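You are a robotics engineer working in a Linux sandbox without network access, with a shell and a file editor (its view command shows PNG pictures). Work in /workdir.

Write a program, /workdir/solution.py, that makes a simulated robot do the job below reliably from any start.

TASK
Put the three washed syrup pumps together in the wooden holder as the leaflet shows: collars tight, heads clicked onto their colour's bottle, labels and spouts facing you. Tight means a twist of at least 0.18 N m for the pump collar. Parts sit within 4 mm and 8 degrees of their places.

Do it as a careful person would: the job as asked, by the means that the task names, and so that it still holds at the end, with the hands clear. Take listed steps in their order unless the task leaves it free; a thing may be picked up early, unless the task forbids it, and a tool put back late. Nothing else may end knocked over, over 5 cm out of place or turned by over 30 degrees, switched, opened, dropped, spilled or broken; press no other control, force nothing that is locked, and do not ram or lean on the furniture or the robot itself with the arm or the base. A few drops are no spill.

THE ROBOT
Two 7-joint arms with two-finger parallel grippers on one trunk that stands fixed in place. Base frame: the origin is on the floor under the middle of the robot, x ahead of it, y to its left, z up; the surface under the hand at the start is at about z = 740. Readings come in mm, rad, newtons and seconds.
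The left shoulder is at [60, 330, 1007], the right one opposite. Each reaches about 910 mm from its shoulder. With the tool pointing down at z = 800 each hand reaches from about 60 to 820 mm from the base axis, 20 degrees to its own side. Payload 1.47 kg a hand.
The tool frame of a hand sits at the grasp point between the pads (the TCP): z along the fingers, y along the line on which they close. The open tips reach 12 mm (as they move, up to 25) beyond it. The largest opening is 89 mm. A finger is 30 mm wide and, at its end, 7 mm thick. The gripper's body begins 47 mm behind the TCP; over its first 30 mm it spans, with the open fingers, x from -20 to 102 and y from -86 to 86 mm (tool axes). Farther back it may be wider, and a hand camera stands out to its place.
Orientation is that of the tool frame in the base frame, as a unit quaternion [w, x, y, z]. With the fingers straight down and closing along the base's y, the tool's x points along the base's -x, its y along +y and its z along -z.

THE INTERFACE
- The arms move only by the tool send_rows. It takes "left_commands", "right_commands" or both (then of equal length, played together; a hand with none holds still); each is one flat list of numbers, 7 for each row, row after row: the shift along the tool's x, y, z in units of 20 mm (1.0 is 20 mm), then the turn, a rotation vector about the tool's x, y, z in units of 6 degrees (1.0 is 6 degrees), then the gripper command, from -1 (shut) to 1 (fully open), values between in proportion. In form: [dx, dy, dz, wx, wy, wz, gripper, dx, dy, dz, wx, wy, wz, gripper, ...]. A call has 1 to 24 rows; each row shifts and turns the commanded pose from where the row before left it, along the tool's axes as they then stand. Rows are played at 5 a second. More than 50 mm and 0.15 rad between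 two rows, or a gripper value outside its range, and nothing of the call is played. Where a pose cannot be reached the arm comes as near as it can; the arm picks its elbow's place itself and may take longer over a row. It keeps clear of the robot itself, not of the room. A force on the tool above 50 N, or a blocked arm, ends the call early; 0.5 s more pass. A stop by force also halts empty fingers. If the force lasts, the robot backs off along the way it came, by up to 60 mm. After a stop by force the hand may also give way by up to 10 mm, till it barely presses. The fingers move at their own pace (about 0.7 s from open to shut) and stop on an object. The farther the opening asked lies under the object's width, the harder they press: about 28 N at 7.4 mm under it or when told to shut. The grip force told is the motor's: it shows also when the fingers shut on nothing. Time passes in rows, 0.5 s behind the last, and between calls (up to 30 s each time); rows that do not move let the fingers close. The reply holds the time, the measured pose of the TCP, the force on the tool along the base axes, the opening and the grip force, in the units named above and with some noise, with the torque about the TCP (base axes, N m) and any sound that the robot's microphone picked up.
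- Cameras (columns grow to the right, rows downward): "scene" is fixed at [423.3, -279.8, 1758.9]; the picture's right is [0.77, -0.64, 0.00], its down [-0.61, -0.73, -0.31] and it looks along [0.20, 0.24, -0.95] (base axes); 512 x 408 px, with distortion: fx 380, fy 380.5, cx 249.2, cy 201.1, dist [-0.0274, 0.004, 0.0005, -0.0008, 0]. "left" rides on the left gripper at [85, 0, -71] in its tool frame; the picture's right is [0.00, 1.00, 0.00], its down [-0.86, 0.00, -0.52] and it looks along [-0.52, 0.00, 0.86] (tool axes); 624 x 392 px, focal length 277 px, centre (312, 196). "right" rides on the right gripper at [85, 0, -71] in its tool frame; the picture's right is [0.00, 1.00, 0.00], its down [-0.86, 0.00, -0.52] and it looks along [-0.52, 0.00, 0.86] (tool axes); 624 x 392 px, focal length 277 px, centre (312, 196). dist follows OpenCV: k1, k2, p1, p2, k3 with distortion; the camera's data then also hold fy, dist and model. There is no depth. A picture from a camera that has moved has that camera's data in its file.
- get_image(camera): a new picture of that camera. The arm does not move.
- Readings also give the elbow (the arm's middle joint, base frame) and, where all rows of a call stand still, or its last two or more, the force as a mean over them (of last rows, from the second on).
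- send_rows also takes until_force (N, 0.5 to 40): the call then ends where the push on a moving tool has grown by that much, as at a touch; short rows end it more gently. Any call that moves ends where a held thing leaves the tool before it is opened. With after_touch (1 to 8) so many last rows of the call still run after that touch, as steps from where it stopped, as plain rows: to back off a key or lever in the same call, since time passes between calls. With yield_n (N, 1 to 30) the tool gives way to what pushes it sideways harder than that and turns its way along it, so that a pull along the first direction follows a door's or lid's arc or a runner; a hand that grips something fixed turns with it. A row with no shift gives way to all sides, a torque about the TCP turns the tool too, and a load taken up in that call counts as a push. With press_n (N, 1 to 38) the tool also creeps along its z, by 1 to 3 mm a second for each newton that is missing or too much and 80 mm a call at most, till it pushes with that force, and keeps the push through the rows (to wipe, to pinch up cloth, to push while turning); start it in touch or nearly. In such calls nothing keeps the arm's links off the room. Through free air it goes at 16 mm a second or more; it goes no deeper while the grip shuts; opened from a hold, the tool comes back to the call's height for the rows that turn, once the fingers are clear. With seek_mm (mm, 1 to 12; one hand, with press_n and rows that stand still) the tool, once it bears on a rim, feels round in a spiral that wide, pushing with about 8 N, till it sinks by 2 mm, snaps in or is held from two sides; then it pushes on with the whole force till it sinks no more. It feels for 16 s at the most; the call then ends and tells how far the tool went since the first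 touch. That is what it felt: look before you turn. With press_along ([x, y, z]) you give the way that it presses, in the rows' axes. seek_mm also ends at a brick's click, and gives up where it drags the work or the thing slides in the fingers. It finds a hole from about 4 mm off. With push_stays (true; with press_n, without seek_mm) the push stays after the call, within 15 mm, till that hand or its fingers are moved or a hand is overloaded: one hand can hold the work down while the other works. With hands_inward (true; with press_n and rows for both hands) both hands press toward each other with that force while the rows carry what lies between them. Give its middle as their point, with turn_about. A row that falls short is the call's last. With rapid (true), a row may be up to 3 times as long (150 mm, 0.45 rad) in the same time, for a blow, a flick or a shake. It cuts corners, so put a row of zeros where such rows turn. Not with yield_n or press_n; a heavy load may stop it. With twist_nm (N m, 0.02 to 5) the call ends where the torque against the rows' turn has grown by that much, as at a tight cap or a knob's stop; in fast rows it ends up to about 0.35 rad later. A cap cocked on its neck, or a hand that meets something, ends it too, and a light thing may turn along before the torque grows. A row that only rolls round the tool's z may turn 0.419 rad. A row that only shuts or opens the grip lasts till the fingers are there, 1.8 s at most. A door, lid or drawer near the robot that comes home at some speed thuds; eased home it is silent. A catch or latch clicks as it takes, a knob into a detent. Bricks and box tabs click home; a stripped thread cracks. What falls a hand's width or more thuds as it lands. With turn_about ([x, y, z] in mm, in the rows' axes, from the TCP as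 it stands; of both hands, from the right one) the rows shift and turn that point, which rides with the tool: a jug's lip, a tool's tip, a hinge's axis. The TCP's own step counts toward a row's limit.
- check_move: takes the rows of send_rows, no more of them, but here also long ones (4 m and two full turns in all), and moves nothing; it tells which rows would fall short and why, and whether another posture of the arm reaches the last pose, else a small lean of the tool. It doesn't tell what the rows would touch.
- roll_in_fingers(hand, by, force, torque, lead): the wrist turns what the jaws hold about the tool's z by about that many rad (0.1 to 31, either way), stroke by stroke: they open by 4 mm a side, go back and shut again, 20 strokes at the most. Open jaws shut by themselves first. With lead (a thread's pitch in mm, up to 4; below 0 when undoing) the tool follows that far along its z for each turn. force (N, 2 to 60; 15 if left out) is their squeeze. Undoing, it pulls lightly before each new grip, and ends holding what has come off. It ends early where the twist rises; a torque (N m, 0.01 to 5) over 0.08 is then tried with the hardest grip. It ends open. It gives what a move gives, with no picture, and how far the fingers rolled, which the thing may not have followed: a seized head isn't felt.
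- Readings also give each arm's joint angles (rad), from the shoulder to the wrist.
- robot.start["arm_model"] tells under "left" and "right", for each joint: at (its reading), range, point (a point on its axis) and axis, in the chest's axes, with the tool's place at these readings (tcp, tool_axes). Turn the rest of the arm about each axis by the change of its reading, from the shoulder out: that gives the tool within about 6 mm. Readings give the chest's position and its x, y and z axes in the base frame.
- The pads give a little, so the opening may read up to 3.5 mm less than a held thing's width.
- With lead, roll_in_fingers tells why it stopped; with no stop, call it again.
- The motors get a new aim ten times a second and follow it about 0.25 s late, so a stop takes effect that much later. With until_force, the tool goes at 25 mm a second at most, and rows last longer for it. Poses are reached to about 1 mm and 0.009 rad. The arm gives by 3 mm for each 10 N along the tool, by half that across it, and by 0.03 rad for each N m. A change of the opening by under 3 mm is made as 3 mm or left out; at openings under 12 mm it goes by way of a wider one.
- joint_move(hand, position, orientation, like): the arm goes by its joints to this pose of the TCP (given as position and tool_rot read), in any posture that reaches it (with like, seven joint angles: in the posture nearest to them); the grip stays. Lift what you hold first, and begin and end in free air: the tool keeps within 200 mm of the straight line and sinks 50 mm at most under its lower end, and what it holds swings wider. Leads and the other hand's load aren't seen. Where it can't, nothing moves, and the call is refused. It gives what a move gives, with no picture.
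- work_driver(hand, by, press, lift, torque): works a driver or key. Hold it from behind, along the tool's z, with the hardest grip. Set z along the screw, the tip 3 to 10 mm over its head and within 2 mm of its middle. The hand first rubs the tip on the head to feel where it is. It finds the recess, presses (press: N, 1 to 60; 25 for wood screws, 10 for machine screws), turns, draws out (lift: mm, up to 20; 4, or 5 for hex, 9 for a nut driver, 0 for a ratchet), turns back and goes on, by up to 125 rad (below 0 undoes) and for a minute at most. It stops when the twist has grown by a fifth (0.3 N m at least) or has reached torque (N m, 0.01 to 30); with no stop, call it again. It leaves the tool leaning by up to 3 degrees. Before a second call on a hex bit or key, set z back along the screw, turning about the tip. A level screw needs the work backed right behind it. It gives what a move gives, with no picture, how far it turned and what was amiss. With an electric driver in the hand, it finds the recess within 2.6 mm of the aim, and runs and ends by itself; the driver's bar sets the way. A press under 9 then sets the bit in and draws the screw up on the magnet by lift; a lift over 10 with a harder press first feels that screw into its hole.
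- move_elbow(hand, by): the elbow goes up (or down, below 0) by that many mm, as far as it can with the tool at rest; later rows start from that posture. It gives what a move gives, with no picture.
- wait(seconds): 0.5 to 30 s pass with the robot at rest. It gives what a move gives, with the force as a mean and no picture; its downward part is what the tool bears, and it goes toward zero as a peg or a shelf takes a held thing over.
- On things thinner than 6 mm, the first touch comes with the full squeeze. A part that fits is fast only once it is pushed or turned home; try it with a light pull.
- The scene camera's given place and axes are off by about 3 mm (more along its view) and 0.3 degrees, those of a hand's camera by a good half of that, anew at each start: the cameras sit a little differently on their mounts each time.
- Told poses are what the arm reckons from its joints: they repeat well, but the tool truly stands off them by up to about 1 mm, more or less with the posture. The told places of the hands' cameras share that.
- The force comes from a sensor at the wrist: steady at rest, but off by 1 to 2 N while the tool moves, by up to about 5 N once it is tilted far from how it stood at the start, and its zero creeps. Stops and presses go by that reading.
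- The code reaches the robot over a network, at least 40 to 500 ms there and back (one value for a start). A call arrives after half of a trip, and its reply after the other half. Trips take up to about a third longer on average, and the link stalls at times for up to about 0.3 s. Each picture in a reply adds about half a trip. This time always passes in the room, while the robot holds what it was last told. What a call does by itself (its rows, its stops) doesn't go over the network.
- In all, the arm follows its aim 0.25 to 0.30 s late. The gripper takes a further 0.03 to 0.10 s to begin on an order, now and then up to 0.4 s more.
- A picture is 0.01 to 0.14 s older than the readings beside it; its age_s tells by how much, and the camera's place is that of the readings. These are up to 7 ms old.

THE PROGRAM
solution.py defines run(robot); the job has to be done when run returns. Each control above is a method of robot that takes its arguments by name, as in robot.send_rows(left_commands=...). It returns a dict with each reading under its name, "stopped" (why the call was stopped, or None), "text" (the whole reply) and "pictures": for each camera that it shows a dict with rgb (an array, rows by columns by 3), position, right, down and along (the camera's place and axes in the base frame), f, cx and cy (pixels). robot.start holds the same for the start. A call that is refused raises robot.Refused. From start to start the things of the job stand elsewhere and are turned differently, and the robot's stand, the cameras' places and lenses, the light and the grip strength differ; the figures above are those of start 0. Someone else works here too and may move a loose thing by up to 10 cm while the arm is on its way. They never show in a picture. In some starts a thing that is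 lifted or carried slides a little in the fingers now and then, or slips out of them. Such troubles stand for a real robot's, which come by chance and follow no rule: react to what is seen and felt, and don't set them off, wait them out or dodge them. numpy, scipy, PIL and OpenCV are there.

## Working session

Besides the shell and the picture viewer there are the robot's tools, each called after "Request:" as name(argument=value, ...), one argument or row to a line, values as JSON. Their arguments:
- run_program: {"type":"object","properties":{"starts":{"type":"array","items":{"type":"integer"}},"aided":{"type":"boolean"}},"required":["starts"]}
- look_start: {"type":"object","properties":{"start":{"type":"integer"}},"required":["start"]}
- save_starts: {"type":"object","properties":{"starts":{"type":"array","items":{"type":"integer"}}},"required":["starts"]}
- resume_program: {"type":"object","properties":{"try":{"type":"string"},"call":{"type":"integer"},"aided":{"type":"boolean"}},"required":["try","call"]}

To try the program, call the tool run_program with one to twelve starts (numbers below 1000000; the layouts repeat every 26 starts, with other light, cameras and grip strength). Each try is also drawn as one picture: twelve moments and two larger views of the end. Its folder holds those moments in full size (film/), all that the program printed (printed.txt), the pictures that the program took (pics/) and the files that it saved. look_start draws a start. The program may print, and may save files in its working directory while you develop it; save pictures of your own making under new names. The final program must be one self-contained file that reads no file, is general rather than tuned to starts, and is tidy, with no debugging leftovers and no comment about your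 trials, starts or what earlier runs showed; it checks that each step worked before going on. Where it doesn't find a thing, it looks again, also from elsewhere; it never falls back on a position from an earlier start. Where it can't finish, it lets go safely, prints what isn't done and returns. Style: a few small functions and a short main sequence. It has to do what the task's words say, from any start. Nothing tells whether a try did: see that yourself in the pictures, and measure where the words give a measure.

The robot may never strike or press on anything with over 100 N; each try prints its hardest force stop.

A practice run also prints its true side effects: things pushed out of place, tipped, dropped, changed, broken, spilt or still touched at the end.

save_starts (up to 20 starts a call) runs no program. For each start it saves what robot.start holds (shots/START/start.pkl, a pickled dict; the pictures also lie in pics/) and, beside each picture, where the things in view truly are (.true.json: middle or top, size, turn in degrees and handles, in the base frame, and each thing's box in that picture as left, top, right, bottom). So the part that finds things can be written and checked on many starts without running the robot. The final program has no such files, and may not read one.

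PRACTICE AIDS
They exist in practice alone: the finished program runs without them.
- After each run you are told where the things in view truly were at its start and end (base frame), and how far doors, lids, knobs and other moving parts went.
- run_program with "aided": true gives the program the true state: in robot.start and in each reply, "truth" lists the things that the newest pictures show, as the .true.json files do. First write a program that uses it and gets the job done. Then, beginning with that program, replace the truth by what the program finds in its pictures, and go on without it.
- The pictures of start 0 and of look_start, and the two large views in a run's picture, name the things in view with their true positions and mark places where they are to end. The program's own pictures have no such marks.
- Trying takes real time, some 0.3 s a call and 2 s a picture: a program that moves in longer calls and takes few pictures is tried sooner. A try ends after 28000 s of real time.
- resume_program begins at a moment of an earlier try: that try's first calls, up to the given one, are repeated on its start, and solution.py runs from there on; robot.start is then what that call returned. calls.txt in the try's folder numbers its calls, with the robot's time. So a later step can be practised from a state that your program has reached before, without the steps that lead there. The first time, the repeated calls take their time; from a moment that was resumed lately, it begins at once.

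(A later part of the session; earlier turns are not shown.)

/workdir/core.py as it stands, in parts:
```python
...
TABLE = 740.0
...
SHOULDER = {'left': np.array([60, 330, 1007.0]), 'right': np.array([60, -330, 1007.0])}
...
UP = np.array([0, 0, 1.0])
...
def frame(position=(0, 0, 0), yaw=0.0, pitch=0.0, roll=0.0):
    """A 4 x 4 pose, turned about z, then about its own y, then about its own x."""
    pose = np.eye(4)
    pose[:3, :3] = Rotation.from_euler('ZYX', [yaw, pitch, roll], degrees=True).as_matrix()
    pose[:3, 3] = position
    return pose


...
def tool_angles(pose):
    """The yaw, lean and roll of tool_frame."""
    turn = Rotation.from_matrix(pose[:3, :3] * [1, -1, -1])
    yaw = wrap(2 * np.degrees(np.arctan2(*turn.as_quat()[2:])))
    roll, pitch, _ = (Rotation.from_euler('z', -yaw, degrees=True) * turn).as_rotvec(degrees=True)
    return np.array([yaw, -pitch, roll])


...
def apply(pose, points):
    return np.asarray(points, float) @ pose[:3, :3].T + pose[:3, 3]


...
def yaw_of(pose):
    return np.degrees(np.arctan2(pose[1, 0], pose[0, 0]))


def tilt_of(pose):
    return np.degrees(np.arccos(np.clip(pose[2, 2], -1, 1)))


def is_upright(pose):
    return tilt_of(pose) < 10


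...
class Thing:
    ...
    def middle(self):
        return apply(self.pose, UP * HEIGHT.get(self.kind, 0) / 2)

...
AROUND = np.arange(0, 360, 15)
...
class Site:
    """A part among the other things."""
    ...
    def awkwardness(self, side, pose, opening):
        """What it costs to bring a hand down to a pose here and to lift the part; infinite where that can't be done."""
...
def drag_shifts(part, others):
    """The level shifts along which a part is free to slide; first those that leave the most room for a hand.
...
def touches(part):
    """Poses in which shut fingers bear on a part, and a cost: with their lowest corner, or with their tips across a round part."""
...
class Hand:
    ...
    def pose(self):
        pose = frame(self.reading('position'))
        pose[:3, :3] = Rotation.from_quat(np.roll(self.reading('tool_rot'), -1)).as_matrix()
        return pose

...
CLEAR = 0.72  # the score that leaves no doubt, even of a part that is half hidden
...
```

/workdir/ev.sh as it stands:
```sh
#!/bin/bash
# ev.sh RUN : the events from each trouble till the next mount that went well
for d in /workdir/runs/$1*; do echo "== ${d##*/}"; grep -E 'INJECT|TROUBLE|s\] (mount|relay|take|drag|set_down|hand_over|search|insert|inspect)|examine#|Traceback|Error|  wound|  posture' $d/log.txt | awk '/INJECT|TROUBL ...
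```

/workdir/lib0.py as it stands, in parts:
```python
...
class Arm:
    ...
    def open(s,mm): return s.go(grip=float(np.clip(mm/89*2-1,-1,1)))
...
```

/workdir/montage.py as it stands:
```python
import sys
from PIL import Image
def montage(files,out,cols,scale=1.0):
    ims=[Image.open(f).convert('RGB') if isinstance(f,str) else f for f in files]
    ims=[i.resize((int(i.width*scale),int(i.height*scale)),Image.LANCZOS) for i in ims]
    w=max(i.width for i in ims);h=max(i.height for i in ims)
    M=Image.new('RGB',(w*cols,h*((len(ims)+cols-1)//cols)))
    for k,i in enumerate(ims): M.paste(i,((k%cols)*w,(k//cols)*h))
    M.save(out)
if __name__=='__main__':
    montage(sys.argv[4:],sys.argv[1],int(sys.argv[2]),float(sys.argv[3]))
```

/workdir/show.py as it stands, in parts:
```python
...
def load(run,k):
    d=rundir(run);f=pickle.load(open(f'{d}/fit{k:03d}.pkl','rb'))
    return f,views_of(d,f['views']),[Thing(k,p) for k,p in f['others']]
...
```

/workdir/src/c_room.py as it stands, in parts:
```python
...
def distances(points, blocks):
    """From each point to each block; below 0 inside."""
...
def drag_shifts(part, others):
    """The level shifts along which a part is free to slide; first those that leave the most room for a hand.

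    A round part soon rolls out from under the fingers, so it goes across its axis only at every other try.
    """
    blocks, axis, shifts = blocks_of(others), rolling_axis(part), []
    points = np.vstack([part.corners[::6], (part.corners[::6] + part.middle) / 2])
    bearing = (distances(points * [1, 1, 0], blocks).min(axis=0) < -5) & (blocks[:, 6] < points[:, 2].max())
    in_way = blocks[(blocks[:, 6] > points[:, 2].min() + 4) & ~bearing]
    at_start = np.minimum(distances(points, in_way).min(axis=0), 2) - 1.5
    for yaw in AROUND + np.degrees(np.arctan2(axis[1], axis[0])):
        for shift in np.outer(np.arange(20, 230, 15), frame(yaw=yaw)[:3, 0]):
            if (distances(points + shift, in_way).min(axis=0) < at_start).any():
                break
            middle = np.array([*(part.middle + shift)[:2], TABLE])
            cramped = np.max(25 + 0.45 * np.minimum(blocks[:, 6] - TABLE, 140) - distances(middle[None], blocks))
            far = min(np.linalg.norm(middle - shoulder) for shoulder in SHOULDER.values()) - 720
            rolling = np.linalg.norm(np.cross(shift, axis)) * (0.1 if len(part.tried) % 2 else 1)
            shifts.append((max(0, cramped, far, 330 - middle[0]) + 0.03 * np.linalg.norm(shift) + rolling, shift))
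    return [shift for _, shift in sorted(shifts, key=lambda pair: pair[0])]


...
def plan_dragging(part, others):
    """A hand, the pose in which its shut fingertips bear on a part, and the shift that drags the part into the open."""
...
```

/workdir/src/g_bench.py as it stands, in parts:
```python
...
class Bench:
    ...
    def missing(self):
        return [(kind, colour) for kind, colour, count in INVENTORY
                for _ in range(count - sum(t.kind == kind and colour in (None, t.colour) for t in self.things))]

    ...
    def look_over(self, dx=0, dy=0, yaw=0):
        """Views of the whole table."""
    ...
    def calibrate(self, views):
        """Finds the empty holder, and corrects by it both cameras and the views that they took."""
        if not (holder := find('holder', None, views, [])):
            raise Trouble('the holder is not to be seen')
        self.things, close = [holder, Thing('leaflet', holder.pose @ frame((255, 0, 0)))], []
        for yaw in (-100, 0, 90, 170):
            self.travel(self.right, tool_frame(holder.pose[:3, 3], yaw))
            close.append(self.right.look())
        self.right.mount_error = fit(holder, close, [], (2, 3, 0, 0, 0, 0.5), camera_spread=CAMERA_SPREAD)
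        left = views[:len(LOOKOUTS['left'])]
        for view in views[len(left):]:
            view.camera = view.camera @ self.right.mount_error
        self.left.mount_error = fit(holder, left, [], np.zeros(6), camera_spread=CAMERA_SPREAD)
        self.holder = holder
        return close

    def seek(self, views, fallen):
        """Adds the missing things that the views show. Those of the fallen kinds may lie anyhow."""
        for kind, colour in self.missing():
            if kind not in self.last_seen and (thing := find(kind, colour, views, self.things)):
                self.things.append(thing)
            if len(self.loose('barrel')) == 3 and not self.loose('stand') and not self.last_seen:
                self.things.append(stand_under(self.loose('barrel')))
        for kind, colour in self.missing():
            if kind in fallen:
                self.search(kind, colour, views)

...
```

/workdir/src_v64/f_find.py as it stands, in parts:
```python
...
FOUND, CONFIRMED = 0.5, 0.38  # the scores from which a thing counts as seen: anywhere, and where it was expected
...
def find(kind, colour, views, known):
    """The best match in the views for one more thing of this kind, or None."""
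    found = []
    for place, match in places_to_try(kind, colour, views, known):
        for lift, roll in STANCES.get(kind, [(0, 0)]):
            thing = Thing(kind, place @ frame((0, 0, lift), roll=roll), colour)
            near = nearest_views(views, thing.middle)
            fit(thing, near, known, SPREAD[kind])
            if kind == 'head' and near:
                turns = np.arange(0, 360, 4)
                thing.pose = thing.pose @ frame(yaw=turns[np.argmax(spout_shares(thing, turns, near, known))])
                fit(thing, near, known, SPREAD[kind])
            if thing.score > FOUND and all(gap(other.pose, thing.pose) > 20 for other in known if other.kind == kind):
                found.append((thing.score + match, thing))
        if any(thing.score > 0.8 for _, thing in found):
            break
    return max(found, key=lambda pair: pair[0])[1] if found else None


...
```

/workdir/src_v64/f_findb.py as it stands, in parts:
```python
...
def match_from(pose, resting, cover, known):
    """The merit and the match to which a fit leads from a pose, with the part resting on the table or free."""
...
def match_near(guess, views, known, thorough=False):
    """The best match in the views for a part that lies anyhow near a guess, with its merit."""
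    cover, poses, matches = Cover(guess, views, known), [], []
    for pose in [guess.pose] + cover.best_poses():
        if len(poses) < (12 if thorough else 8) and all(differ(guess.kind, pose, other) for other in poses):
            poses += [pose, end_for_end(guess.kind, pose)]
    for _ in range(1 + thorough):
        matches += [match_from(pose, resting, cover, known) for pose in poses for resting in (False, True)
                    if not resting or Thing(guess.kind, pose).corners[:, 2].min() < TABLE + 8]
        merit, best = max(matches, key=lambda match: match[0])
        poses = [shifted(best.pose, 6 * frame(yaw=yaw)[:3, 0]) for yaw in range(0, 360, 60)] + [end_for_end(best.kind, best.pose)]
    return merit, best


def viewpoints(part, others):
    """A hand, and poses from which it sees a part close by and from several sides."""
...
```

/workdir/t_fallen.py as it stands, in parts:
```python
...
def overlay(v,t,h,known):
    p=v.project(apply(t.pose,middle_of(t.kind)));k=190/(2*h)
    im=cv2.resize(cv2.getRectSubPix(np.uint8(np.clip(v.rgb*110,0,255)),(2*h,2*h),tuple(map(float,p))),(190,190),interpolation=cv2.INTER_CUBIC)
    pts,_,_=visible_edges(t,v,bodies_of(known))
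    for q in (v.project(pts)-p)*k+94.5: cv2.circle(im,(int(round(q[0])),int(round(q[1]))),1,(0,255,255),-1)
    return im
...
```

```bash
cd /workdir && python - <<'E'
import re
p='src/g_bench.py';s=open(p).read()
s=s.replace("""        if not (holder := find('holder', None, views, [])):
            raise""","""        if not (holder := find('holder', None, views, []) or find('holder', None, self.look_over(*next(self.shifts)), [])):
            raise""")
s=s.replace("""        for kind, colour in self.missing():
            if kind in fallen:""","""        for kind, colour in sorted(self.missing(), key=lambda item: item[0] == 'piston'):  # the faintest comes last
            if kind in fallen:""")
open(p,'w').write(s)
p='src/f_find.py';s=open(p).read()
s=s.replace("""    found = []
    for place, match in places_to_try""","""    found, least = [], CONFIRMED if kind == 'holder' else FOUND
    for place, match in places_to_try""")
s=s.replace("if thing.score > FOUND and all(gap","if thing.score > least and all(gap")
open(p,'w').write(s)
E
./build.sh; cat show.py; cat t_search.py; ./ev.sh 065_start530 130 70 | grep -v -E 'wound|posture'
```

```text
import sys,glob,pickle
from ds import *
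from core import *
import montage
import json,functools
@functools.cache
def index(d):
    files=sorted(glob.glob(f'{d}/pics/*.png'),key=lambda x:int(x.split('/')[-1].split('_')[0]))
    return [(f,json.load(open(f[:-4]+'.json'))) for f in files if 'scene' not in f]
def views_of(d,rows):
    V=[];I=index(d);calls=[l.split() for l in open(f'{d}/calls.txt') if l[0].isdigit()];last=int(open(f'{d}/log.txt').read().strip().split('\n[')[-1].split()[0])
    for n,side,cam,tool,op in rows:
        guess=len(I)-1-sum('get_image' in l for l in calls[len(calls)-last+n:]);want=apply(tool,(84.6,0,-70.6))
        k=min(range(len(I)),key=lambda k:np.linalg.norm(np.array(I[k][1]['position'])-want)+50*np.linalg.norm(np.array(I[k][1]['right'])-tool[:3,1])+0.5*abs(k-guess))
        v=View(geo.load(I[k][0]),tool,op,np.eye(4));v.camera=cam;V.append(v)
    return V
def rundir(run): return sorted(glob.glob(f'/workdir/runs/{run}*'))[-1] if '/' not in run else run
def load(run,k):
    d=rundir(run);f=pickle.load(open(f'{d}/fit{k:03d}.pkl','rb'))
    return f,views_of(d,f['views']),[Thing(k,p) for k,p in f['others']]
if __name__=='__main__':
    ims=[]
    for a in sys.argv[1:]:
        if '_' in a: run=a;continue
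        f,V,O=load(run,int(a.rstrip('brwa')));t=Thing(f['kind'],f['before' if 'b' in a else 'after'],None,f['score'])
        if 'r' in a: t.pose=f['before'];fit(t,V,O,f['spread'],f['pivot'])
        for v in (V[-4:] if 'a' in a else V[-1:]): ims.append(overlay(v,t,O,**(dict(size=300,zoom=1) if 'w' in a else {})) or Image.new('RGB',(300,300)))
    montage.montage(ims,'/workdir/v/a.png',min(4,len(ims)))
"""t_search.py RUN N: replays the hints of a search."""
from show import *
import time
np.set_printoptions(precision=0,suppress=True)
d=rundir(sys.argv[1]);kind,colour,things,last,rows,earlier=pickle.load(open(f'{d}/search{sys.argv[2]}.pkl','rb'));V=views_of(d,rows);t0=time.time()
for v,e,(_,g) in zip(V,views_of(d,[e[0] for e in earlier]),earlier): v.compare(e,g)
near=last.get(kind,things[0].pose[:3,3]);out=[]
for g in toned_places(kind,colour,V,things,near):
    if seen:=nearest_views(V,g.middle,5):
        m,t=match_near(g,seen,things);print(g.middle,'->',t.middle,f'merit {m:.2f} edge {t.score:.2f} tilt {tilt_of(t.pose):.0f}');out.append((m,t,seen))
print(time.time()-t0)
m,t,seen=max(out,key=lambda o:o[0])
montage.montage([overlay(v,t,things) or Image.new('RGB',(300,300)) for v in seen[:4]],'/workdir/v/a.png',4)
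== 065_start530
68 INJECT drop bottle [471. -68 894]
69 TROUBLE the bottle slipped out of the fingers
96 search bottle None
108 examine#28 bottle [358 -40 765] merit 0.67 edge 0.81 tilt 90
108 take bottle:yellow@[418 -58 765. ] grip(left,w49,o69,c1)
120 hand_over
132 set_down right [ 430. -100 740. ]
151 examine#35 bottle [ 431 -101 802] merit 0.72 edge 0.76 tilt 0
151 take bottle:yellow@[ 431 -101 740. ] grip(right,w49,o69,c2)
 ok
262 INJECT drop barrel [ 781 -317 858]
263 TROUBLE the barrel slipped out of the fingers
290 search barrel None
296 examine#69 barrel [ 782 -317 816] merit 0.49 edge 0.89 tilt 1
308 examine#70 barrel [ 601 -199 807. ] merit 0.49 edge 0.70 tilt 2
315 examine#71 barrel [ 808 -305 809] merit 0.31 edge 0.43 tilt 168
321 examine#72 barrel [ 737 -422 817] merit 0.46 edge 0.70 tilt 16
 ok
327 TROUBLE the barrel does not sit in its place
356 search barrel None
368 examine#89 barrel [222 -8 783] merit 0.13 edge 0.16 tilt 48
383 examine#90 barrel [236 8 800. ] merit 0.24 edge 0.29 tilt 151
390 examine#91 barrel [ 784 -317 815] merit 0.43 edge 0.91 tilt 1
402 examine#92 barrel [ 534 -131 894] merit 0.18 edge 0.28 tilt 151
402 take barrel@[ 785 -318 753] grip(right,w27,o47,c12)
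 ok
478 INJECT drop piston [ 600 -109 897. ]
479 TROUBLE the piston slipped out of the fingers
512 search piston None
524 examine#120 piston [634 -4 774. ] merit 0.35 edge 0.37 tilt 23
537 examine#121 piston [650 -0 747] merit 0.44 edge 0.43 tilt 92
544 examine#122 piston [756 -46 746] merit 0.42 edge 0.44 tilt 93
556 examine#123 piston [618 -93. 871] merit 0.22 edge 0.31 tilt 149
556 search head yellow
569 examine#124 head [635 -6 751] merit 0.55 edge 0.74 tilt 179
569 take piston@[621 -14 747] grip(left,w10,o30,c39)
585 set_down left [373. 99 746]
606 examine#129 piston [416. 111 746] merit 0.19 edge 0.28 tilt 93
606 TROUBLE the piston is not where it was put
632 search piston None
638 examine#140 piston [763 -38 753] merit 0.40 edge 0.57 tilt 73
657 examine#141 piston [406 98 752] merit 0.39 edge 0.41 tilt 108
670 examine#142 piston [ 619 -124 885] merit 0.15 edge 0.25 tilt 39
683 examine#143 piston [ 602 -275 851] merit 0.12 edge 0.26 tilt 159
683 search head yellow
698 examine#144 head [389 99 751] merit 0.50 edge 0.53 tilt 179
698 drag piston@[738 -20 745]
```

```bash
cd /workdir && export OMP_NUM_THREADS=1 OPENBLAS_NUM_THREADS=1; python show.py 065_start530 122a 160a
```

```text
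(no output)
```

View /workdir/v/a.png

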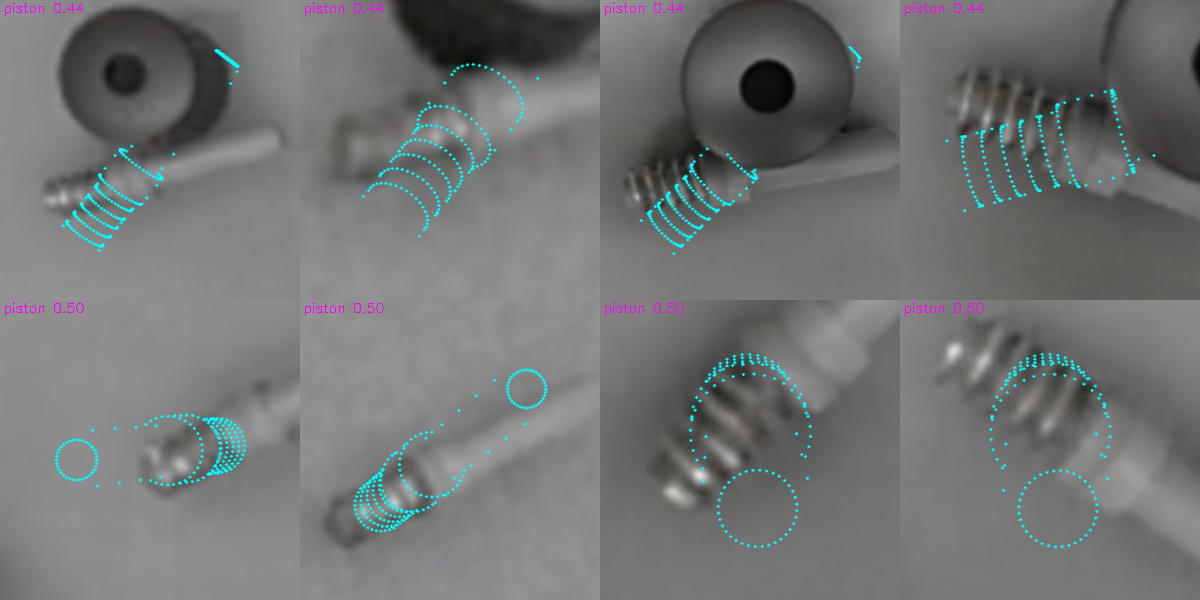

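```bash
cd /workdir && export OMP_NUM_THREADS=1 OPENBLAS_NUM_THREADS=1; python - <<'E'
p='src/f_findb.py';s=open(p).read()
s=s.replace("""    return merit, best


def viewpoints""","""    if thorough and best.kind == 'piston' and merit < CLEAR:
        spring = (*apply(best.pose, 10 * UP)[:2], TABLE + 6)  # it shows much better than the stem, which may point any way
        matches += [match_from(frame(spring, yaw, 90) @ frame(-10 * UP), True, cover, known) for yaw in AROUND]
    return max(matches, key=lambda match: match[0])


def viewpoints""")
open(p,'w').write(s)
E
./build.sh
cat > t_pist.py <<'E'
from show import *
import time,re,os
np.set_printoptions(precision=0,suppress=True)
ims=[]
for run,k in [a.split(':') for a in sys.argv[1:]]:
    f,V,O=load(run,int(k));t0=time.time()
    m,t=match_near(Thing('piston',f['before']),V,O,thorough=True)
    print(run,k,Thing('piston',f['after']).middle,f"{f['score']:.2f}",'->',t.middle,f'merit {m:.2f} edge {t.score:.2f} tilt {tilt_of(t.pose):.0f}',round(time.time()-t0),'s',flush=True)
    ims+=[overlay(v,t,O) or Image.new('RGB',(300,300)) for v in V[-4:]]
montage.montage(ims,'/workdir/v/a.png',4)
E
python t_pist.py 065_start530:122 065_start530:160 065_start530:140
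```

```text
065_start530 122 [756. -46. 746.] 0.44 -> [752. -50. 749.] merit 0.63 edge 0.71 tilt 90 25 s
065_start530 160 [720. -43. 772.] 0.50 -> [728. -59. 746.] merit 0.67 edge 0.68 tilt 93 28 s
065_start530 140 [764. -38. 753.] 0.57 -> [751. -50. 747.] merit 0.63 edge 0.68 tilt 93 25 s
```

View /workdir/v/a.png

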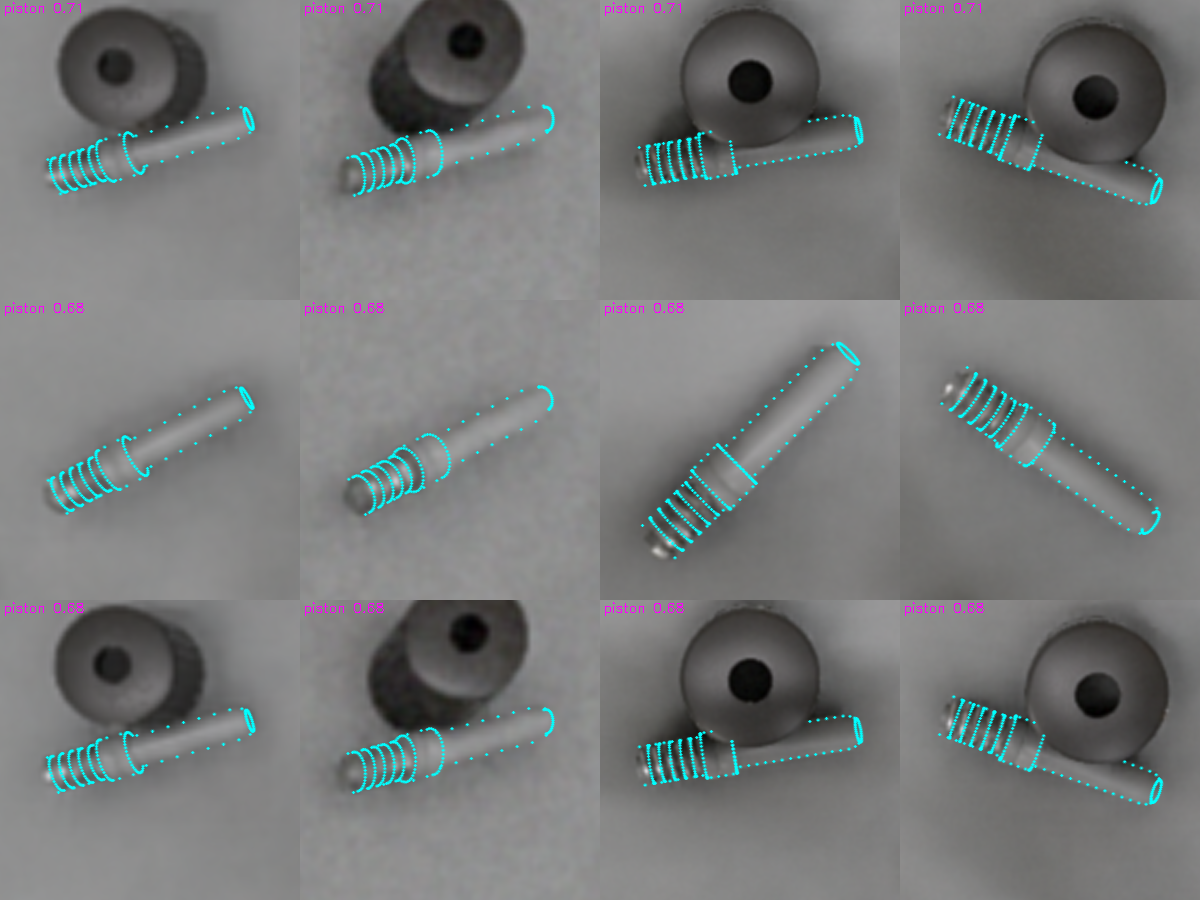

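```bash
cd /workdir && export OMP_NUM_THREADS=1 OPENBLAS_NUM_THREADS=1; sed -i "s/if thorough and best.kind == 'piston' and merit < CLEAR:/if thorough and best.kind == 'piston':/; s/        merit, best = max(matches, key=lambda match: match\[0\])/        best = max(matches, key=lambda match: match[0])[1]/" src/f_findb.py; ./build.sh; cat t_drag.py; ./ev.sh 065_start527 130 200 | grep -v -E 'wound|posture' | tail -32; ls runs/065_start527/film | head -20
```

```text
import pickle,glob,core,time,sys
from core import *
from t_plan3 import draw,cases,montage,Image
np.set_printoptions(precision=0,suppress=True,linewidth=200)
def real():
    for s in (13,14,17,18,23):
        f=max(glob.glob(f'runs/040_start{s}/state*.pkl'),key=lambda f:int(f.split('state')[1][:-4]))
        things,holder,pumps,*_=pickle.load(open(f,'rb'));[t.tried.clear() for t in things]
        yield f.split('/',1)[1],things,[t for t in things if t.kind in TOP_HEAVY and not is_upright(t.pose)][0]
    things,*_=pickle.load(open('runs/033_start414/state425.pkl','rb'));[t.tried.clear() for t in things];yield 414,things,[t for t in things if t.kind=='collar' and t.pose[0,3]>800][0]
def synth(kind):
    for s,b,t in cases(kind,52):
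        site=Site(t,b.others(t))
        if not site.shifting_grips() and not (kind not in TOP_HEAVY and site.carrying_grips()): yield s,b.things,t
n=ok=plan=0
for name,things,t in (real() if sys.argv[1]=='real' else synth(sys.argv[1])):
    O=[o for o in things if o is not t];t0=time.time();n+=1
    try:
        side,pose,shift=plan_dragging(t,O);dt=time.time()-t0;m=Thing(t.kind,shifted(t.pose,shift));site=Site(m,O);g=site.shifting_grips() if not is_upright(t.pose) else site.carrying_grips();plan+=1;ok+=bool(g)
        if sys.argv[1]=='real': print(name,t.kind,t.middle,t.pose[:3,2]*10,side,pose[:3,3],tool_angles(pose),shift,'grips then',len(g),f'{dt:.1f}s')
    except Trouble as e: print(name,t.kind,t.middle,'NONE',len(drag_shifts(t,O)))
print(sys.argv[1],n,'cases',plan,'planned',ok,'then grip')
416 examine#95 bottle [ 504 -305 765] merit 0.76 edge 0.77 tilt 90
416 take bottle@[ 462 -352 764] grip(right,w49,o69,c8)
424 set_down right [317. 49 764]
447 examine#100 bottle [380. 51 765] merit 0.67 edge 0.67 tilt 90
447 take bottle@[317 51. 765] grip(left,w49,o69,c6)
460 hand_over
471 TROUBLE the fingers met something on their way to the bottle
471 set_down left [314 52 765]
481 TROUBLE the bottle came down too soon
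510 search bottle None
527 examine#120 bottle [380. 52 765] merit 0.76 edge 0.77 tilt 90
527 take bottle@[317. 52 765] grip(left,w49,o69,c5)
539 hand_over
554 set_down right [ 405. -225 740. ]
575 examine#127 bottle [ 403 -225 803] merit 0.65 edge 0.74 tilt 0
575 take bottle:green@[ 403 -225 740] grip(right,w49,o69,c3)
 ok
653 INJECT drop barrel [ 645 -194 897. ]
654 TROUBLE the barrel slipped out of the fingers
681 search barrel None
693 examine#151 barrel [ 604 -171 775] merit 0.78 edge 0.81 tilt 70
693 take barrel@[ 692. -184 753] grip(right,w27,o47,c3)
 ok
713 TROUBLE there is no way to take the barrel
742 drag barrel@[ 653 -203 753]
742 TROUBLE there is no way to take the barrel
771 drag barrel@[ 653 -203 753]
771 TROUBLE there is no way to take the barrel
800 drag barrel@[ 653 -203 753]
800 TROUBLE there is no way to take the barrel
832 drag barrel@[ 653 -203 753]
832 TROUBLE there is no way to take the barrel
00_0s.png
01_45s.png
02_110s.png
03_183s.png
04_292s.png
05_437s.png
06_577s.png
07_795s.png
08_1141s.png
09_1445s.png
10_1710s.png
11_1912s.png
```

```bash
cd /workdir && export OMP_NUM_THREADS=1 OPENBLAS_NUM_THREADS=1; cat t_plan3.py | head -40; cat > t_527.py <<'E'
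import pickle,core,time
from core import *
from t_plan3 import draw,montage
np.set_printoptions(precision=0,suppress=True,linewidth=200)
things,*_=pickle.load(open('runs/065_start527/state713.pkl','rb'))
t=[t for t in things if t.kind=='barrel' and not is_upright(t.pose)][0];O=[o for o in things if o is not t]
for o in things: print(o.kind,o.pose[:3,3],round(yaw_of(o.pose)),round(tilt_of(o.pose)))
print(t.pose[:3,2]*100)
S=drag_shifts(t,O);print(len(S),S[:5])
site=Site(t,O)
C=[(c+site.awkwardness(s,p,0),s,p) for (p,c),s in product(touches(t),SHOULDER)];C=[c for c in C if c[0]<np.inf];print(len(C),[(round(c[0]),c[1],c[2][:3,3],tool_angles(c[2])) for c in C[:8]])
E
python t_527.py
```

```text
"""Random falls: is there a grip? Draws the failures."""
from t_plan2 import *
import pickle,montage
from PIL import Image
def draw(t,O,text=''):
    im=np.full((240,240,3),200,np.uint8);c=t.middle
    px=lambda P:np.int32(np.column_stack([120-(P[:,1]-c[1])*.7,120-(P[:,0]-c[0])*.7]))
    for o in sorted(O,key=lambda o:o.corners[:,2].max())+[t]:
        for so in SOLIDS[o.kind]:
            col=(255,0,0) if o is t else {'holder':(200,150,80),'bottle':(110,50,20),'stand':(90,90,200),'rack':(250,250,250),'board':(250,250,220)}.get(o.kind,(40,40,40))
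            H=cv2.convexHull(px(apply(o.pose,so.corners)))
            cv2.polylines(im,[H],True,col,2) if o.kind in('stand','leaflet') else cv2.fillConvexPoly(im,H,col)
    cv2.putText(im,f'{c[0]:.0f},{c[1]:.0f} {text}',(3,12),0,.42,(0,0,0),1);cv2.rectangle(im,(0,0),(239,239),(0,0,0))
    return Image.fromarray(im)
def cases(kind,n):
    for s in range(n):
        T=truthlay.layout(s);rng=np.random.default_rng(s*5+len(kind));b=Fake(T);b.relays=0
        for k in KINDS[:KINDS.index(kind)]:
            for t,c in zip(b.loose(k),COLOURS): t.pose=b.seat(k,c);b.pumps[c].append(t)
        yield s,b,fall(T,kind,rng)
if __name__=='__main__':
    kind=sys.argv[1];ims=[];n=int(sys.argv[2]);t0=time.time()
    for s,b,t in cases(kind,n):
        O=b.others(t);site=Site(t,O)
        if not site.shifting_grips() and not (kind not in TOP_HEAVY and site.carrying_grips()): ims.append(draw(t,O,f'#{s}'))
    print(kind,len(ims),'of',n,'without grip',round(time.time()-t0));montage.montage(ims[:20],f'v/{kind}.png',5)
holder [ 551. -100.  740.] 0 0
leaflet [806. -99. 740.] 0 0
barrel [ 550. -100.  754.] 20 0
barrel [550. -11. 754.] 80 0
stand [ 708. -232.  740.] -72 0
bottle [551. -99. 744.] -180 1
bottle [550. -10. 744.] -179 1
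rack [ 553. -392.  740.] 78 0
board [513. 185. 740.] 87 0
piston [ 563. -343.  744.] 78 0
piston [ 553. -392.  744.] 78 0
piston [ 543. -441.  744.] 78 0
collar [612. 225. 740.] -1 0
collar [617. -70. 740.] -1 0
head [475. 263. 740.] 145 1
head [443. 145. 739.] 113 0
head [668.  96. 740.] 23 2
collar [396. -84. 766.] -1 180
bottle [ 551. -191.  744.] 180 0
barrel [ 654. -204.  754.] 127 70
[-79.  51.  34.]
1 [array([ 17., -11.,   0.])]
8 [(44, 'right', array([ 619., -202.,  787.]), array([60., 45., 25.])), (53, 'right', array([ 614., -208.,  780.]), array([60., 45., 25.])), (48, 'right', array([ 625., -196.,  795.]), array([60., 45., 25.])), (54, 'right', array([ 632., -187.,  797.]), array([-150.,  -15.,  -25.])), (48, 'right', array([ 619., -188.,  797.]), array([-60., -30.,  25.])), (52, 'right', array([ 594., -161.,  820.]), array([-60.,  15., -25.])), (58, 'left', array([ 534., -142.,  817.]), array([ 0., 45.,  0.])), (58, 'right', array([ 534., -142.,  817.]), array([ 0., 45.,  0.]))]
```

View /workdir/runs/065_start527/film/11_1912s.png

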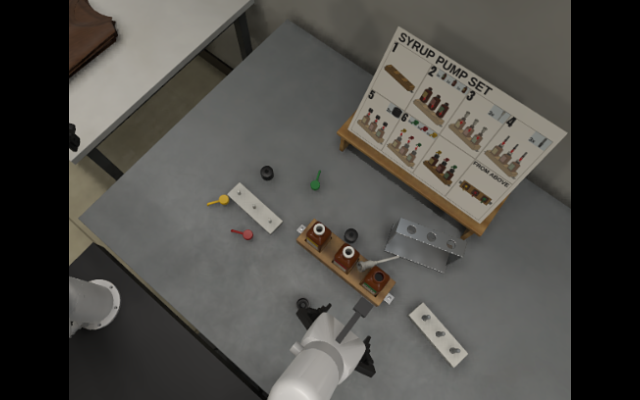

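```bash
cd /workdir && export OMP_NUM_THREADS=1 OPENBLAS_NUM_THREADS=1; python - <<'E'
p='src/c_room.py';s=open(p).read()
s=s.replace("""            if (distances(points + shift, in_way).min(axis=0) < at_start).any():
                break
            middle""","""            blocked = (distances(points + shift, in_way).min(axis=0) < at_start).any()
            middle""")
s=s.replace("""            shifts.append((max(0, cramped, far, 330 - middle[0]) + 0.03 * np.linalg.norm(shift) + rolling, shift))
""","""            shifts.append((max(0, cramped, far, 330 - middle[0]) + 0.03 * np.linalg.norm(shift) + rolling + 500 * blocked, shift))
            if blocked:
                break
""")
s=s.replace('''    """The level shifts along which a part is free to slide; first those that leave the most room for a hand.
''','''    """Level shifts for a part: first those that leave the most room for a hand, last those that wedge it.
''')
open(p,'w').write(s)
E
./build.sh; cat >> t_527.py <<'E'
side,pose,shift=plan_dragging(t,O);print(side,pose[:3,3],tool_angles(pose),shift)
E
python t_527.py | tail -3; python t_drag.py real; echo '[]' > inject.json; cp sol_dev.py solution.py
```

```text
25 [array([ 17., -11.,   0.]), array([  9., -18.,   0.]), array([ 13., -15.,   0.]), array([  4., -20.,   0.]), array([19., -6.,  0.])]
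8 [(44, 'right', array([ 619., -202.,  787.]), array([60., 45., 25.])), (53, 'right', array([ 614., -208.,  780.]), array([60., 45., 25.])), (48, 'right', array([ 625., -196.,  795.]), array([60., 45., 25.])), (54, 'right', array([ 632., -187.,  797.]), array([-150.,  -15.,  -25.])), (48, 'right', array([ 619., -188.,  797.]), array([-60., -30.,  25.])), (52, 'right', array([ 594., -161.,  820.]), array([-60.,  15., -25.])), (58, 'left', array([ 534., -142.,  817.]), array([ 0., 45.,  0.])), (58, 'right', array([ 534., -142.,  817.]), array([ 0., 45.,  0.]))]
right [ 619. -202.  787.] [60. 45. 25.] [  9. -18.   0.]
040_start13/state892.pkl piston [ 505. -211.  746.] [  1. -10.  -0.] left [ 487. -202.  774.] [-180.  -15.    0.] [-22. 184.   0.] grips then 20 1.3s
040_start14/state730.pkl piston [501. -73. 746.] [ 0. 10. -0.] left [484. -95. 773.] [-180.  -15.    0.] [-5. 19.  0.] grips then 0 2.0s
040_start17/state859.pkl barrel [ 713. -260.  750.] [ 9. -4.  1.] right [ 694. -245.  774.] [ 60. -15.   0.] [-14.  32.   0.] grips then 12 0.7s
040_start18/state407.pkl barrel [ 581. -263.  750.] NONE 65
040_start23/state729.pkl piston [ 567. -103.  777.] NONE 159
414 collar [865. 207. 754.] [ 0.  0. 10.] left [870. 211. 793.] [  0.  30. -25.] [-150.   40.    0.] grips then 338 0.2s
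real 6 cases 4 planned 3 then grip
```

Request:
run_program(
  starts=[531,532,533,534,535,536],
)

```text
start 531: the program ran to its end; ended at 1962 s after 824 calls; force stops 0; side effects: none; picture: runs/066_start531/film.png
truly, at the start (base frame, mm): vanilla pump bottle middle [729.0, -222.0, 803.0], turned 98.0 degrees; pump barrel middle [726.0, -312.0, 816.0], turned -83.0 degrees; pump piston middle [581.0, -466.0, 776.0], turned -118.0 degrees; cherry pump bottle middle [664.0, -66.0, 803.0], turned 122.0 degrees; pump barrel middle [732.0, -361.0, 816.0], turned -83.0 degrees; pump piston middle [558.0, -510.0, 776.0], turned -118.0 degrees; mint pump bottle middle [815.0, -141.0, 803.0], turned 133.0 degrees; pump barrel middle [738.0, -411.0, 816.0], turned -83.0 degrees; pump piston middle [534.0, -554.0, 776.0], turned -118.0 degrees; pump collar middle [721.0, 38.0, 753.0], turned -106.0 degrees; yellow pump head middle [476.0, -180.0, 752.0], turned 2.0 degrees; pump collar middle [690.0, 128.0, 753.0], turned 107.0 degrees; red pump head middle [523.0, -55.0, 764.0], turned 21.0 degrees; pump collar middle [831.0, 54.0, 753.0], turned -16.0 degrees; green pump head middle [719.0, -158.0, 752.0], turned 81.0 degrees; peg board middle [485.0, -3.0, 756.0], turned -69.0 degrees
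truly, at the end (base frame, mm): vanilla pump bottle middle [600.0, -160.0, 807.0], turned -89.0 degrees; pump piston middle [600.0, -160.0, 881.0], turned -113.0 degrees; cherry pump bottle middle [600.0, -250.0, 807.0], turned -88.0 degrees; pump piston middle [600.0, -250.0, 881.0], turned -113.0 degrees; mint pump bottle middle [600.0, -340.0, 807.0], turned -89.0 degrees; pump piston middle [600.0, -340.0, 881.0], turned -94.0 degrees; pump collar middle [600.0, -250.0, 868.0], turned -163.0 degrees; yellow pump head middle [582.0, -160.0, 914.0], turned -90.0 degrees; pump collar middle [600.0, -160.0, 868.0], turned 40.0 degrees; red pump head middle [583.0, -250.0, 914.0], turned -89.0 degrees; pump collar middle [600.0, -340.0, 868.0], turned -43.0 degrees; green pump head middle [582.0, -340.0, 914.0], turned -91.0 degrees; piston holder middle [558.0, -510.0, 752.0], turned -118.0 degrees
Setback: the bottle slipped out of the fingers.
Setback: the collar slipped out of the fingers.
Setback: the head slipped out of the fingers.

start 532: the program ran to its end; ended at 1312 s after 553 calls; force stops 0; side effects: none; picture: runs/066_start532/film.png
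truly, at the start (base frame, mm): vanilla pump bottle middle [741.0, -100.0, 803.0], turned 69.0 degrees; pump barrel middle [682.0, -303.0, 816.0], turned -79.0 degrees; pump piston middle [476.0, -384.0, 776.0], turned -57.0 degrees; cherry pump bottle middle [654.0, -211.0, 803.0], turned -53.0 degrees; pump barrel middle [692.0, -353.0, 816.0], turned -79.0 degrees; pump piston middle [503.0, -426.0, 776.0], turned -57.0 degrees; mint pump bottle middle [614.0, 21.0, 803.0], turned 20.0 degrees; pump barrel middle [702.0, -402.0, 816.0], turned -79.0 degrees; pump piston middle [530.0, -468.0, 776.0], turned -57.0 degrees; pump collar middle [735.0, -10.0, 753.0], turned 98.0 degrees; yellow pump head middle [448.0, -47.0, 752.0], turned -57.0 degrees; pump collar middle [733.0, 60.0, 753.0], turned -48.0 degrees; red pump head middle [685.0, 247.0, 752.0], turned -87.0 degrees; pump collar middle [611.0, 100.0, 753.0], turned -119.0 degrees; green pump head middle [778.0, 197.0, 752.0], turned -91.0 degrees; peg board middle [530.0, 80.0, 756.0], turned -90.0 degrees
truly, at the end (base frame, mm): vanilla pump bottle middle [550.0, -110.0, 807.0], turned -90.0 degrees; cherry pump bottle middle [551.0, -200.0, 807.0], turned -90.0 degrees; mint pump bottle middle [551.0, -290.0, 807.0], turned -90.0 degrees; pump collar middle [551.0, -200.0, 868.0], turned 52.0 degrees; yellow pump head middle [532.0, -110.0, 914.0], turned -89.0 degrees; pump collar middle [551.0, -290.0, 868.0], turned -140.0 degrees; red pump head middle [533.0, -200.0, 914.0], turned -89.0 degrees; pump collar middle [550.0, -110.0, 868.0], turned 167.0 degrees; green pump head middle [532.0, -291.0, 913.0], turned -89.0 degrees; piston holder middle [503.0, -426.0, 752.0], turned -57.0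 degrees

start 533: the program ran to its end; ended at 1263 s after 600 calls; force stops 0; side effects: none; picture: runs/066_start533/film.png
truly, at the start (base frame, mm): vanilla pump bottle middle [512.0, 232.0, 803.0], turned -55.0 degrees; pump barrel middle [707.0, -301.0, 816.0], turned -77.0 degrees; pump piston middle [552.0, -442.0, 776.0], turned -63.0 degrees; cherry pump bottle middle [705.0, -51.0, 803.0], turned 54.0 degrees; pump barrel middle [719.0, -350.0, 816.0], turned -77.0 degrees; pump piston middle [575.0, -487.0, 776.0], turned -63.0 degrees; mint pump bottle middle [388.0, -145.0, 803.0], turned -161.0 degrees; pump barrel middle [730.0, -399.0, 816.0], turned -77.0 degrees; pump piston middle [597.0, -531.0, 776.0], turned -63.0 degrees; pump collar middle [629.0, -194.0, 753.0], turned 156.0 degrees; yellow pump head middle [685.0, 116.0, 752.0], turned 167.0 degrees; pump collar middle [620.0, -25.0, 753.0], turned -58.0 degrees; red pump head middle [632.0, 229.0, 752.0], turned 42.0 degrees; pump collar middle [422.0, 107.0, 753.0], turned -77.0 degrees; green pump head middle [805.0, 145.0, 752.0], turned 138.0 degrees; peg board middle [530.0, 80.0, 756.0], turned -90.0 degrees
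truly, at the end (base frame, mm): vanilla pump bottle middle [550.0, -110.0, 807.0], turned -89.0 degrees; cherry pump bottle middle [551.0, -200.0, 807.0], turned -90.0 degrees; mint pump bottle middle [550.0, -290.0, 807.0], turned -89.0 degrees; pump collar middle [550.0, -290.0, 868.0], turned 97.0 degrees; yellow pump head middle [533.0, -110.0, 914.0], turned -91.0 degrees; pump collar middle [550.0, -110.0, 868.0], turned -63.0 degrees; red pump head middle [532.0, -201.0, 913.0], turned -90.0 degrees; pump collar middle [551.0, -200.0, 868.0], turned -91.0 degrees; green pump head middle [531.0, -290.0, 914.0], turned -90.0 degrees; piston holder middle [575.0, -487.0, 752.0], turned -63.0 degrees
Setback: the fingers missed the collar.

start 534: the program ran to its end; ended at 1516 s after 653 calls; force stops 0; side effects: none; picture: runs/066_start534/film.png
truly, at the start (base frame, mm): vanilla pump bottle middle [619.0, -40.0, 803.0], turned -12.0 degrees; pump barrel middle [687.0, -228.0, 816.0], turned -93.0 degrees; pump piston middle [479.0, -306.0, 776.0], turned -119.0 degrees; cherry pump bottle middle [728.0, 320.0, 803.0], turned -136.0 degrees; pump barrel middle [684.0, -278.0, 816.0], turned -93.0 degrees; pump piston middle [455.0, -349.0, 776.0], turned -119.0 degrees; mint pump bottle middle [416.0, -136.0, 803.0], turned 45.0 degrees; pump barrel middle [681.0, -328.0, 816.0], turned -93.0 degrees; pump piston middle [430.0, -393.0, 776.0], turned -119.0 degrees; pump collar middle [709.0, -46.0, 753.0], turned -153.0 degrees; yellow pump head middle [464.0, -52.0, 752.0], turned 104.0 degrees; pump collar middle [545.0, 192.0, 753.0], turned -127.0 degrees; red pump head middle [439.0, 173.0, 764.0], turned 49.0 degrees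; pump collar middle [733.0, 18.0, 753.0], turned -19.0 degrees; green pump head middle [797.0, 214.0, 752.0], turned 165.0 degrees; peg board middle [434.0, 217.0, 756.0], turned -114.0 degrees
truly, at the end (base frame, mm): vanilla pump bottle middle [550.0, -10.0, 807.0], turned -90.0 degrees; cherry pump bottle middle [550.0, -100.0, 807.0], turned -90.0 degrees; pump piston middle [550.0, -99.0, 881.0], turned -100.0 degrees; mint pump bottle middle [550.0, -190.0, 807.0], turned -89.0 degrees; pump collar middle [550.0, -100.0, 868.0], turned 162.0 degrees; yellow pump head middle [532.0, -10.0, 914.0], turned -90.0 degrees; pump collar middle [550.0, -10.0, 868.0], turned -177.0 degrees; red pump head middle [532.0, -99.0, 914.0], turned -92.0 degrees; pump collar middle [550.0, -190.0, 868.0], turned -84.0 degrees; green pump head middle [532.0, -190.0, 914.0], turned -91.0 degrees; piston holder middle [455.0, -349.0, 752.0], turned -119.0 degrees
Setback: the collar is not where it was.

start 535: the program ran to its end; ended at 1407 s after 632 calls; force stops 0; side effects: none; picture: runs/066_start535/film.png
truly, at the start (base frame, mm): vanilla pump bottle middle [794.0, 59.0, 803.0], turned -81.0 degrees; pump barrel middle [720.0, -328.0, 816.0], turned -120.0 degrees; pump piston middle [516.0, -456.0, 776.0], turned -106.0 degrees; cherry pump bottle middle [564.0, 270.0, 803.0], turned -157.0 degrees; pump barrel middle [695.0, -371.0, 816.0], turned -120.0 degrees; pump piston middle [502.0, -504.0, 776.0], turned -106.0 degrees; mint pump bottle middle [684.0, 125.0, 803.0], turned 43.0 degrees; pump barrel middle [670.0, -414.0, 816.0], turned -120.0 degrees; pump piston middle [488.0, -552.0, 776.0], turned -106.0 degrees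; pump collar middle [469.0, -252.0, 753.0], turned 79.0 degrees; yellow pump head middle [731.0, -164.0, 752.0], turned 161.0 degrees; pump collar middle [657.0, -111.0, 753.0], turned -170.0 degrees; red pump head middle [809.0, 165.0, 752.0], turned 51.0 degrees; pump collar middle [446.0, -112.0, 753.0], turned -53.0 degrees; green pump head middle [559.0, 103.0, 754.0], turned -108.0 degrees; peg board middle [519.0, 85.0, 756.0], turned -97.0 degrees
truly, at the end (base frame, mm): vanilla pump bottle middle [550.0, -110.0, 807.0], turned -89.0 degrees; cherry pump bottle middle [550.0, -200.0, 807.0], turned -89.0 degrees; mint pump bottle middle [551.0, -290.0, 807.0], turned -90.0 degrees; pump collar middle [551.0, -290.0, 868.0], turned -91.0 degrees; yellow pump head middle [533.0, -110.0, 914.0], turned -88.0 degrees; pump collar middle [550.0, -110.0, 868.0], turned -175.0 degrees; red pump head middle [532.0, -199.0, 914.0], turned -91.0 degrees; pump collar middle [550.0, -200.0, 868.0], turned -101.0 degrees; green pump head middle [532.0, -289.0, 914.0], turned -90.0 degrees; piston holder middle [502.0, -504.0, 752.0], turned -106.0 degrees
Setback: the head is not where it was.

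start 536: the program ran to its end; ended at 1577 s after 672 calls; force stops 0; side effects: none; picture: runs/066_start536/film.png
truly, at the start (base frame, mm): vanilla pump bottle middle [748.0, -126.0, 803.0], turned 59.0 degrees; pump barrel middle [737.0, -304.0, 816.0], turned -103.0 degrees; pump piston middle [624.0, -392.0, 776.0], turned -96.0 degrees; cherry pump bottle middle [631.0, -59.0, 803.0], turned -166.0 degrees; pump barrel middle [726.0, -353.0, 816.0], turned -103.0 degrees; pump piston middle [619.0, -441.0, 776.0], turned -96.0 degrees; mint pump bottle middle [410.0, -176.0, 803.0], turned -165.0 degrees; pump barrel middle [715.0, -402.0, 816.0], turned -103.0 degrees; pump piston middle [614.0, -491.0, 776.0], turned -96.0 degrees; pump collar middle [742.0, 266.0, 753.0], turned 120.0 degrees; yellow pump head middle [643.0, -147.0, 752.0], turned 133.0 degrees; pump collar middle [446.0, 216.0, 753.0], turned -3.0 degrees; red pump head middle [658.0, 48.0, 752.0], turned -134.0 degrees; pump collar middle [410.0, 61.0, 753.0], turned 7.0 degrees; green pump head middle [754.0, 38.0, 752.0], turned 80.0 degrees; peg board middle [530.0, 80.0, 756.0], turned -90.0 degrees
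truly, at the end (base frame, mm): vanilla pump bottle middle [551.0, -109.0, 807.0], turned -90.0 degrees; cherry pump bottle middle [550.0, -199.0, 807.0], turned -90.0 degrees; mint pump bottle middle [551.0, -290.0, 807.0], turned -90.0 degrees; pump collar middle [551.0, -290.0, 868.0], turned 30.0 degrees; yellow pump head middle [533.0, -110.0, 913.0], turned -90.0 degrees; pump collar middle [551.0, -109.0, 868.0], turned -48.0 degrees; red pump head middle [532.0, -199.0, 914.0], turned -90.0 degrees; pump collar middle [550.0, -199.0, 868.0], turned -42.0 degrees; green pump head middle [530.0, -290.0, 913.0], turned -88.0 degrees
Setback: the head slipped out of the fingers.
```

```bash
cd /workdir; ./ev.sh 066 120 24 | grep -v -E 'wound|posture'; cp -r src src_v66
```

```text
== 066_start531
109 TROUBLE the bottle slipped out of the fingers
137 search bottle None
149 examine#39 bottle [ 458 -322 802] merit 0.69 edge 0.72 tilt 0
149 take bottle:green@[ 458 -322 740. ] grip(right,w49,o69,c5)
 ok
391 TROUBLE the collar slipped out of the fingers
421 search collar None
433 examine#95 collar [578 -17 758] merit 0.81 edge 0.82 tilt 90
433 take collar@[568 -8 757] grip(left,w35.5,o55.5,c0)
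443 set_down left [366 149 757]
462 examine#100 collar [380 150 758. ] merit 0.63 edge 0.62 tilt 90
462 take collar@[367 150 757] grip(left,w35.5,o55.5,c6)
473 hand_over
488 set_down right [ 380. -100 740. ]
506 examine#107 collar [ 379 -100 753] merit 0.84 edge 0.83 tilt 0
506 take collar@[ 379 -100 740. ] grip(right,w35.5,o55.5,c0)
 ok
627 TROUBLE the head slipped out of the fingers
657 search head green
== 066_start532
== 066_start533
321 TROUBLE the fingers missed the collar
348 search collar None
362 examine#74 collar [456 184 752] merit 0.53 edge 0.54 tilt 1
362 take collar@[456 184 740. ] grip(right,w35.5,o55.5,c1)
 ok
== 066_start534
403 TROUBLE the collar is not where it was
430 search collar None
442 examine#88 collar [ 339 -108 753] merit 0.86 edge 0.87 tilt 0
442 take collar@[ 339 -108 740. ] grip(right,w35.5,o55.5,c0)
 ok
== 066_start535
411 TROUBLE the head is not where it was
441 search head green
458 examine#91 head [624 112 752] merit 0.57 edge 0.59 tilt 0
458 take head:green@[624 112 740. ] grip(left,w26,o46,c1)
467 set_down left [405. -74 740. ]
472 take head:green@[405 -74 740. ] grip(right,w26,o46,c3)
 ok
== 066_start536
389 TROUBLE the head slipped out of the fingers
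416 search head red
428 examine#85 head [371 -68 754. ] merit 0.74 edge 0.84 tilt 91
428 take head:red@[382 -63 753] grip(left,w17.5,o37.5,c3)
441 hand_over
456 set_down right [405. -75 740. ]
474 examine#92 head [404 -74 751] merit 0.80 edge 0.83 tilt 1
474 take head:red@[404 -74 740. ] grip(right,w26,o46,c0)
 ok
```

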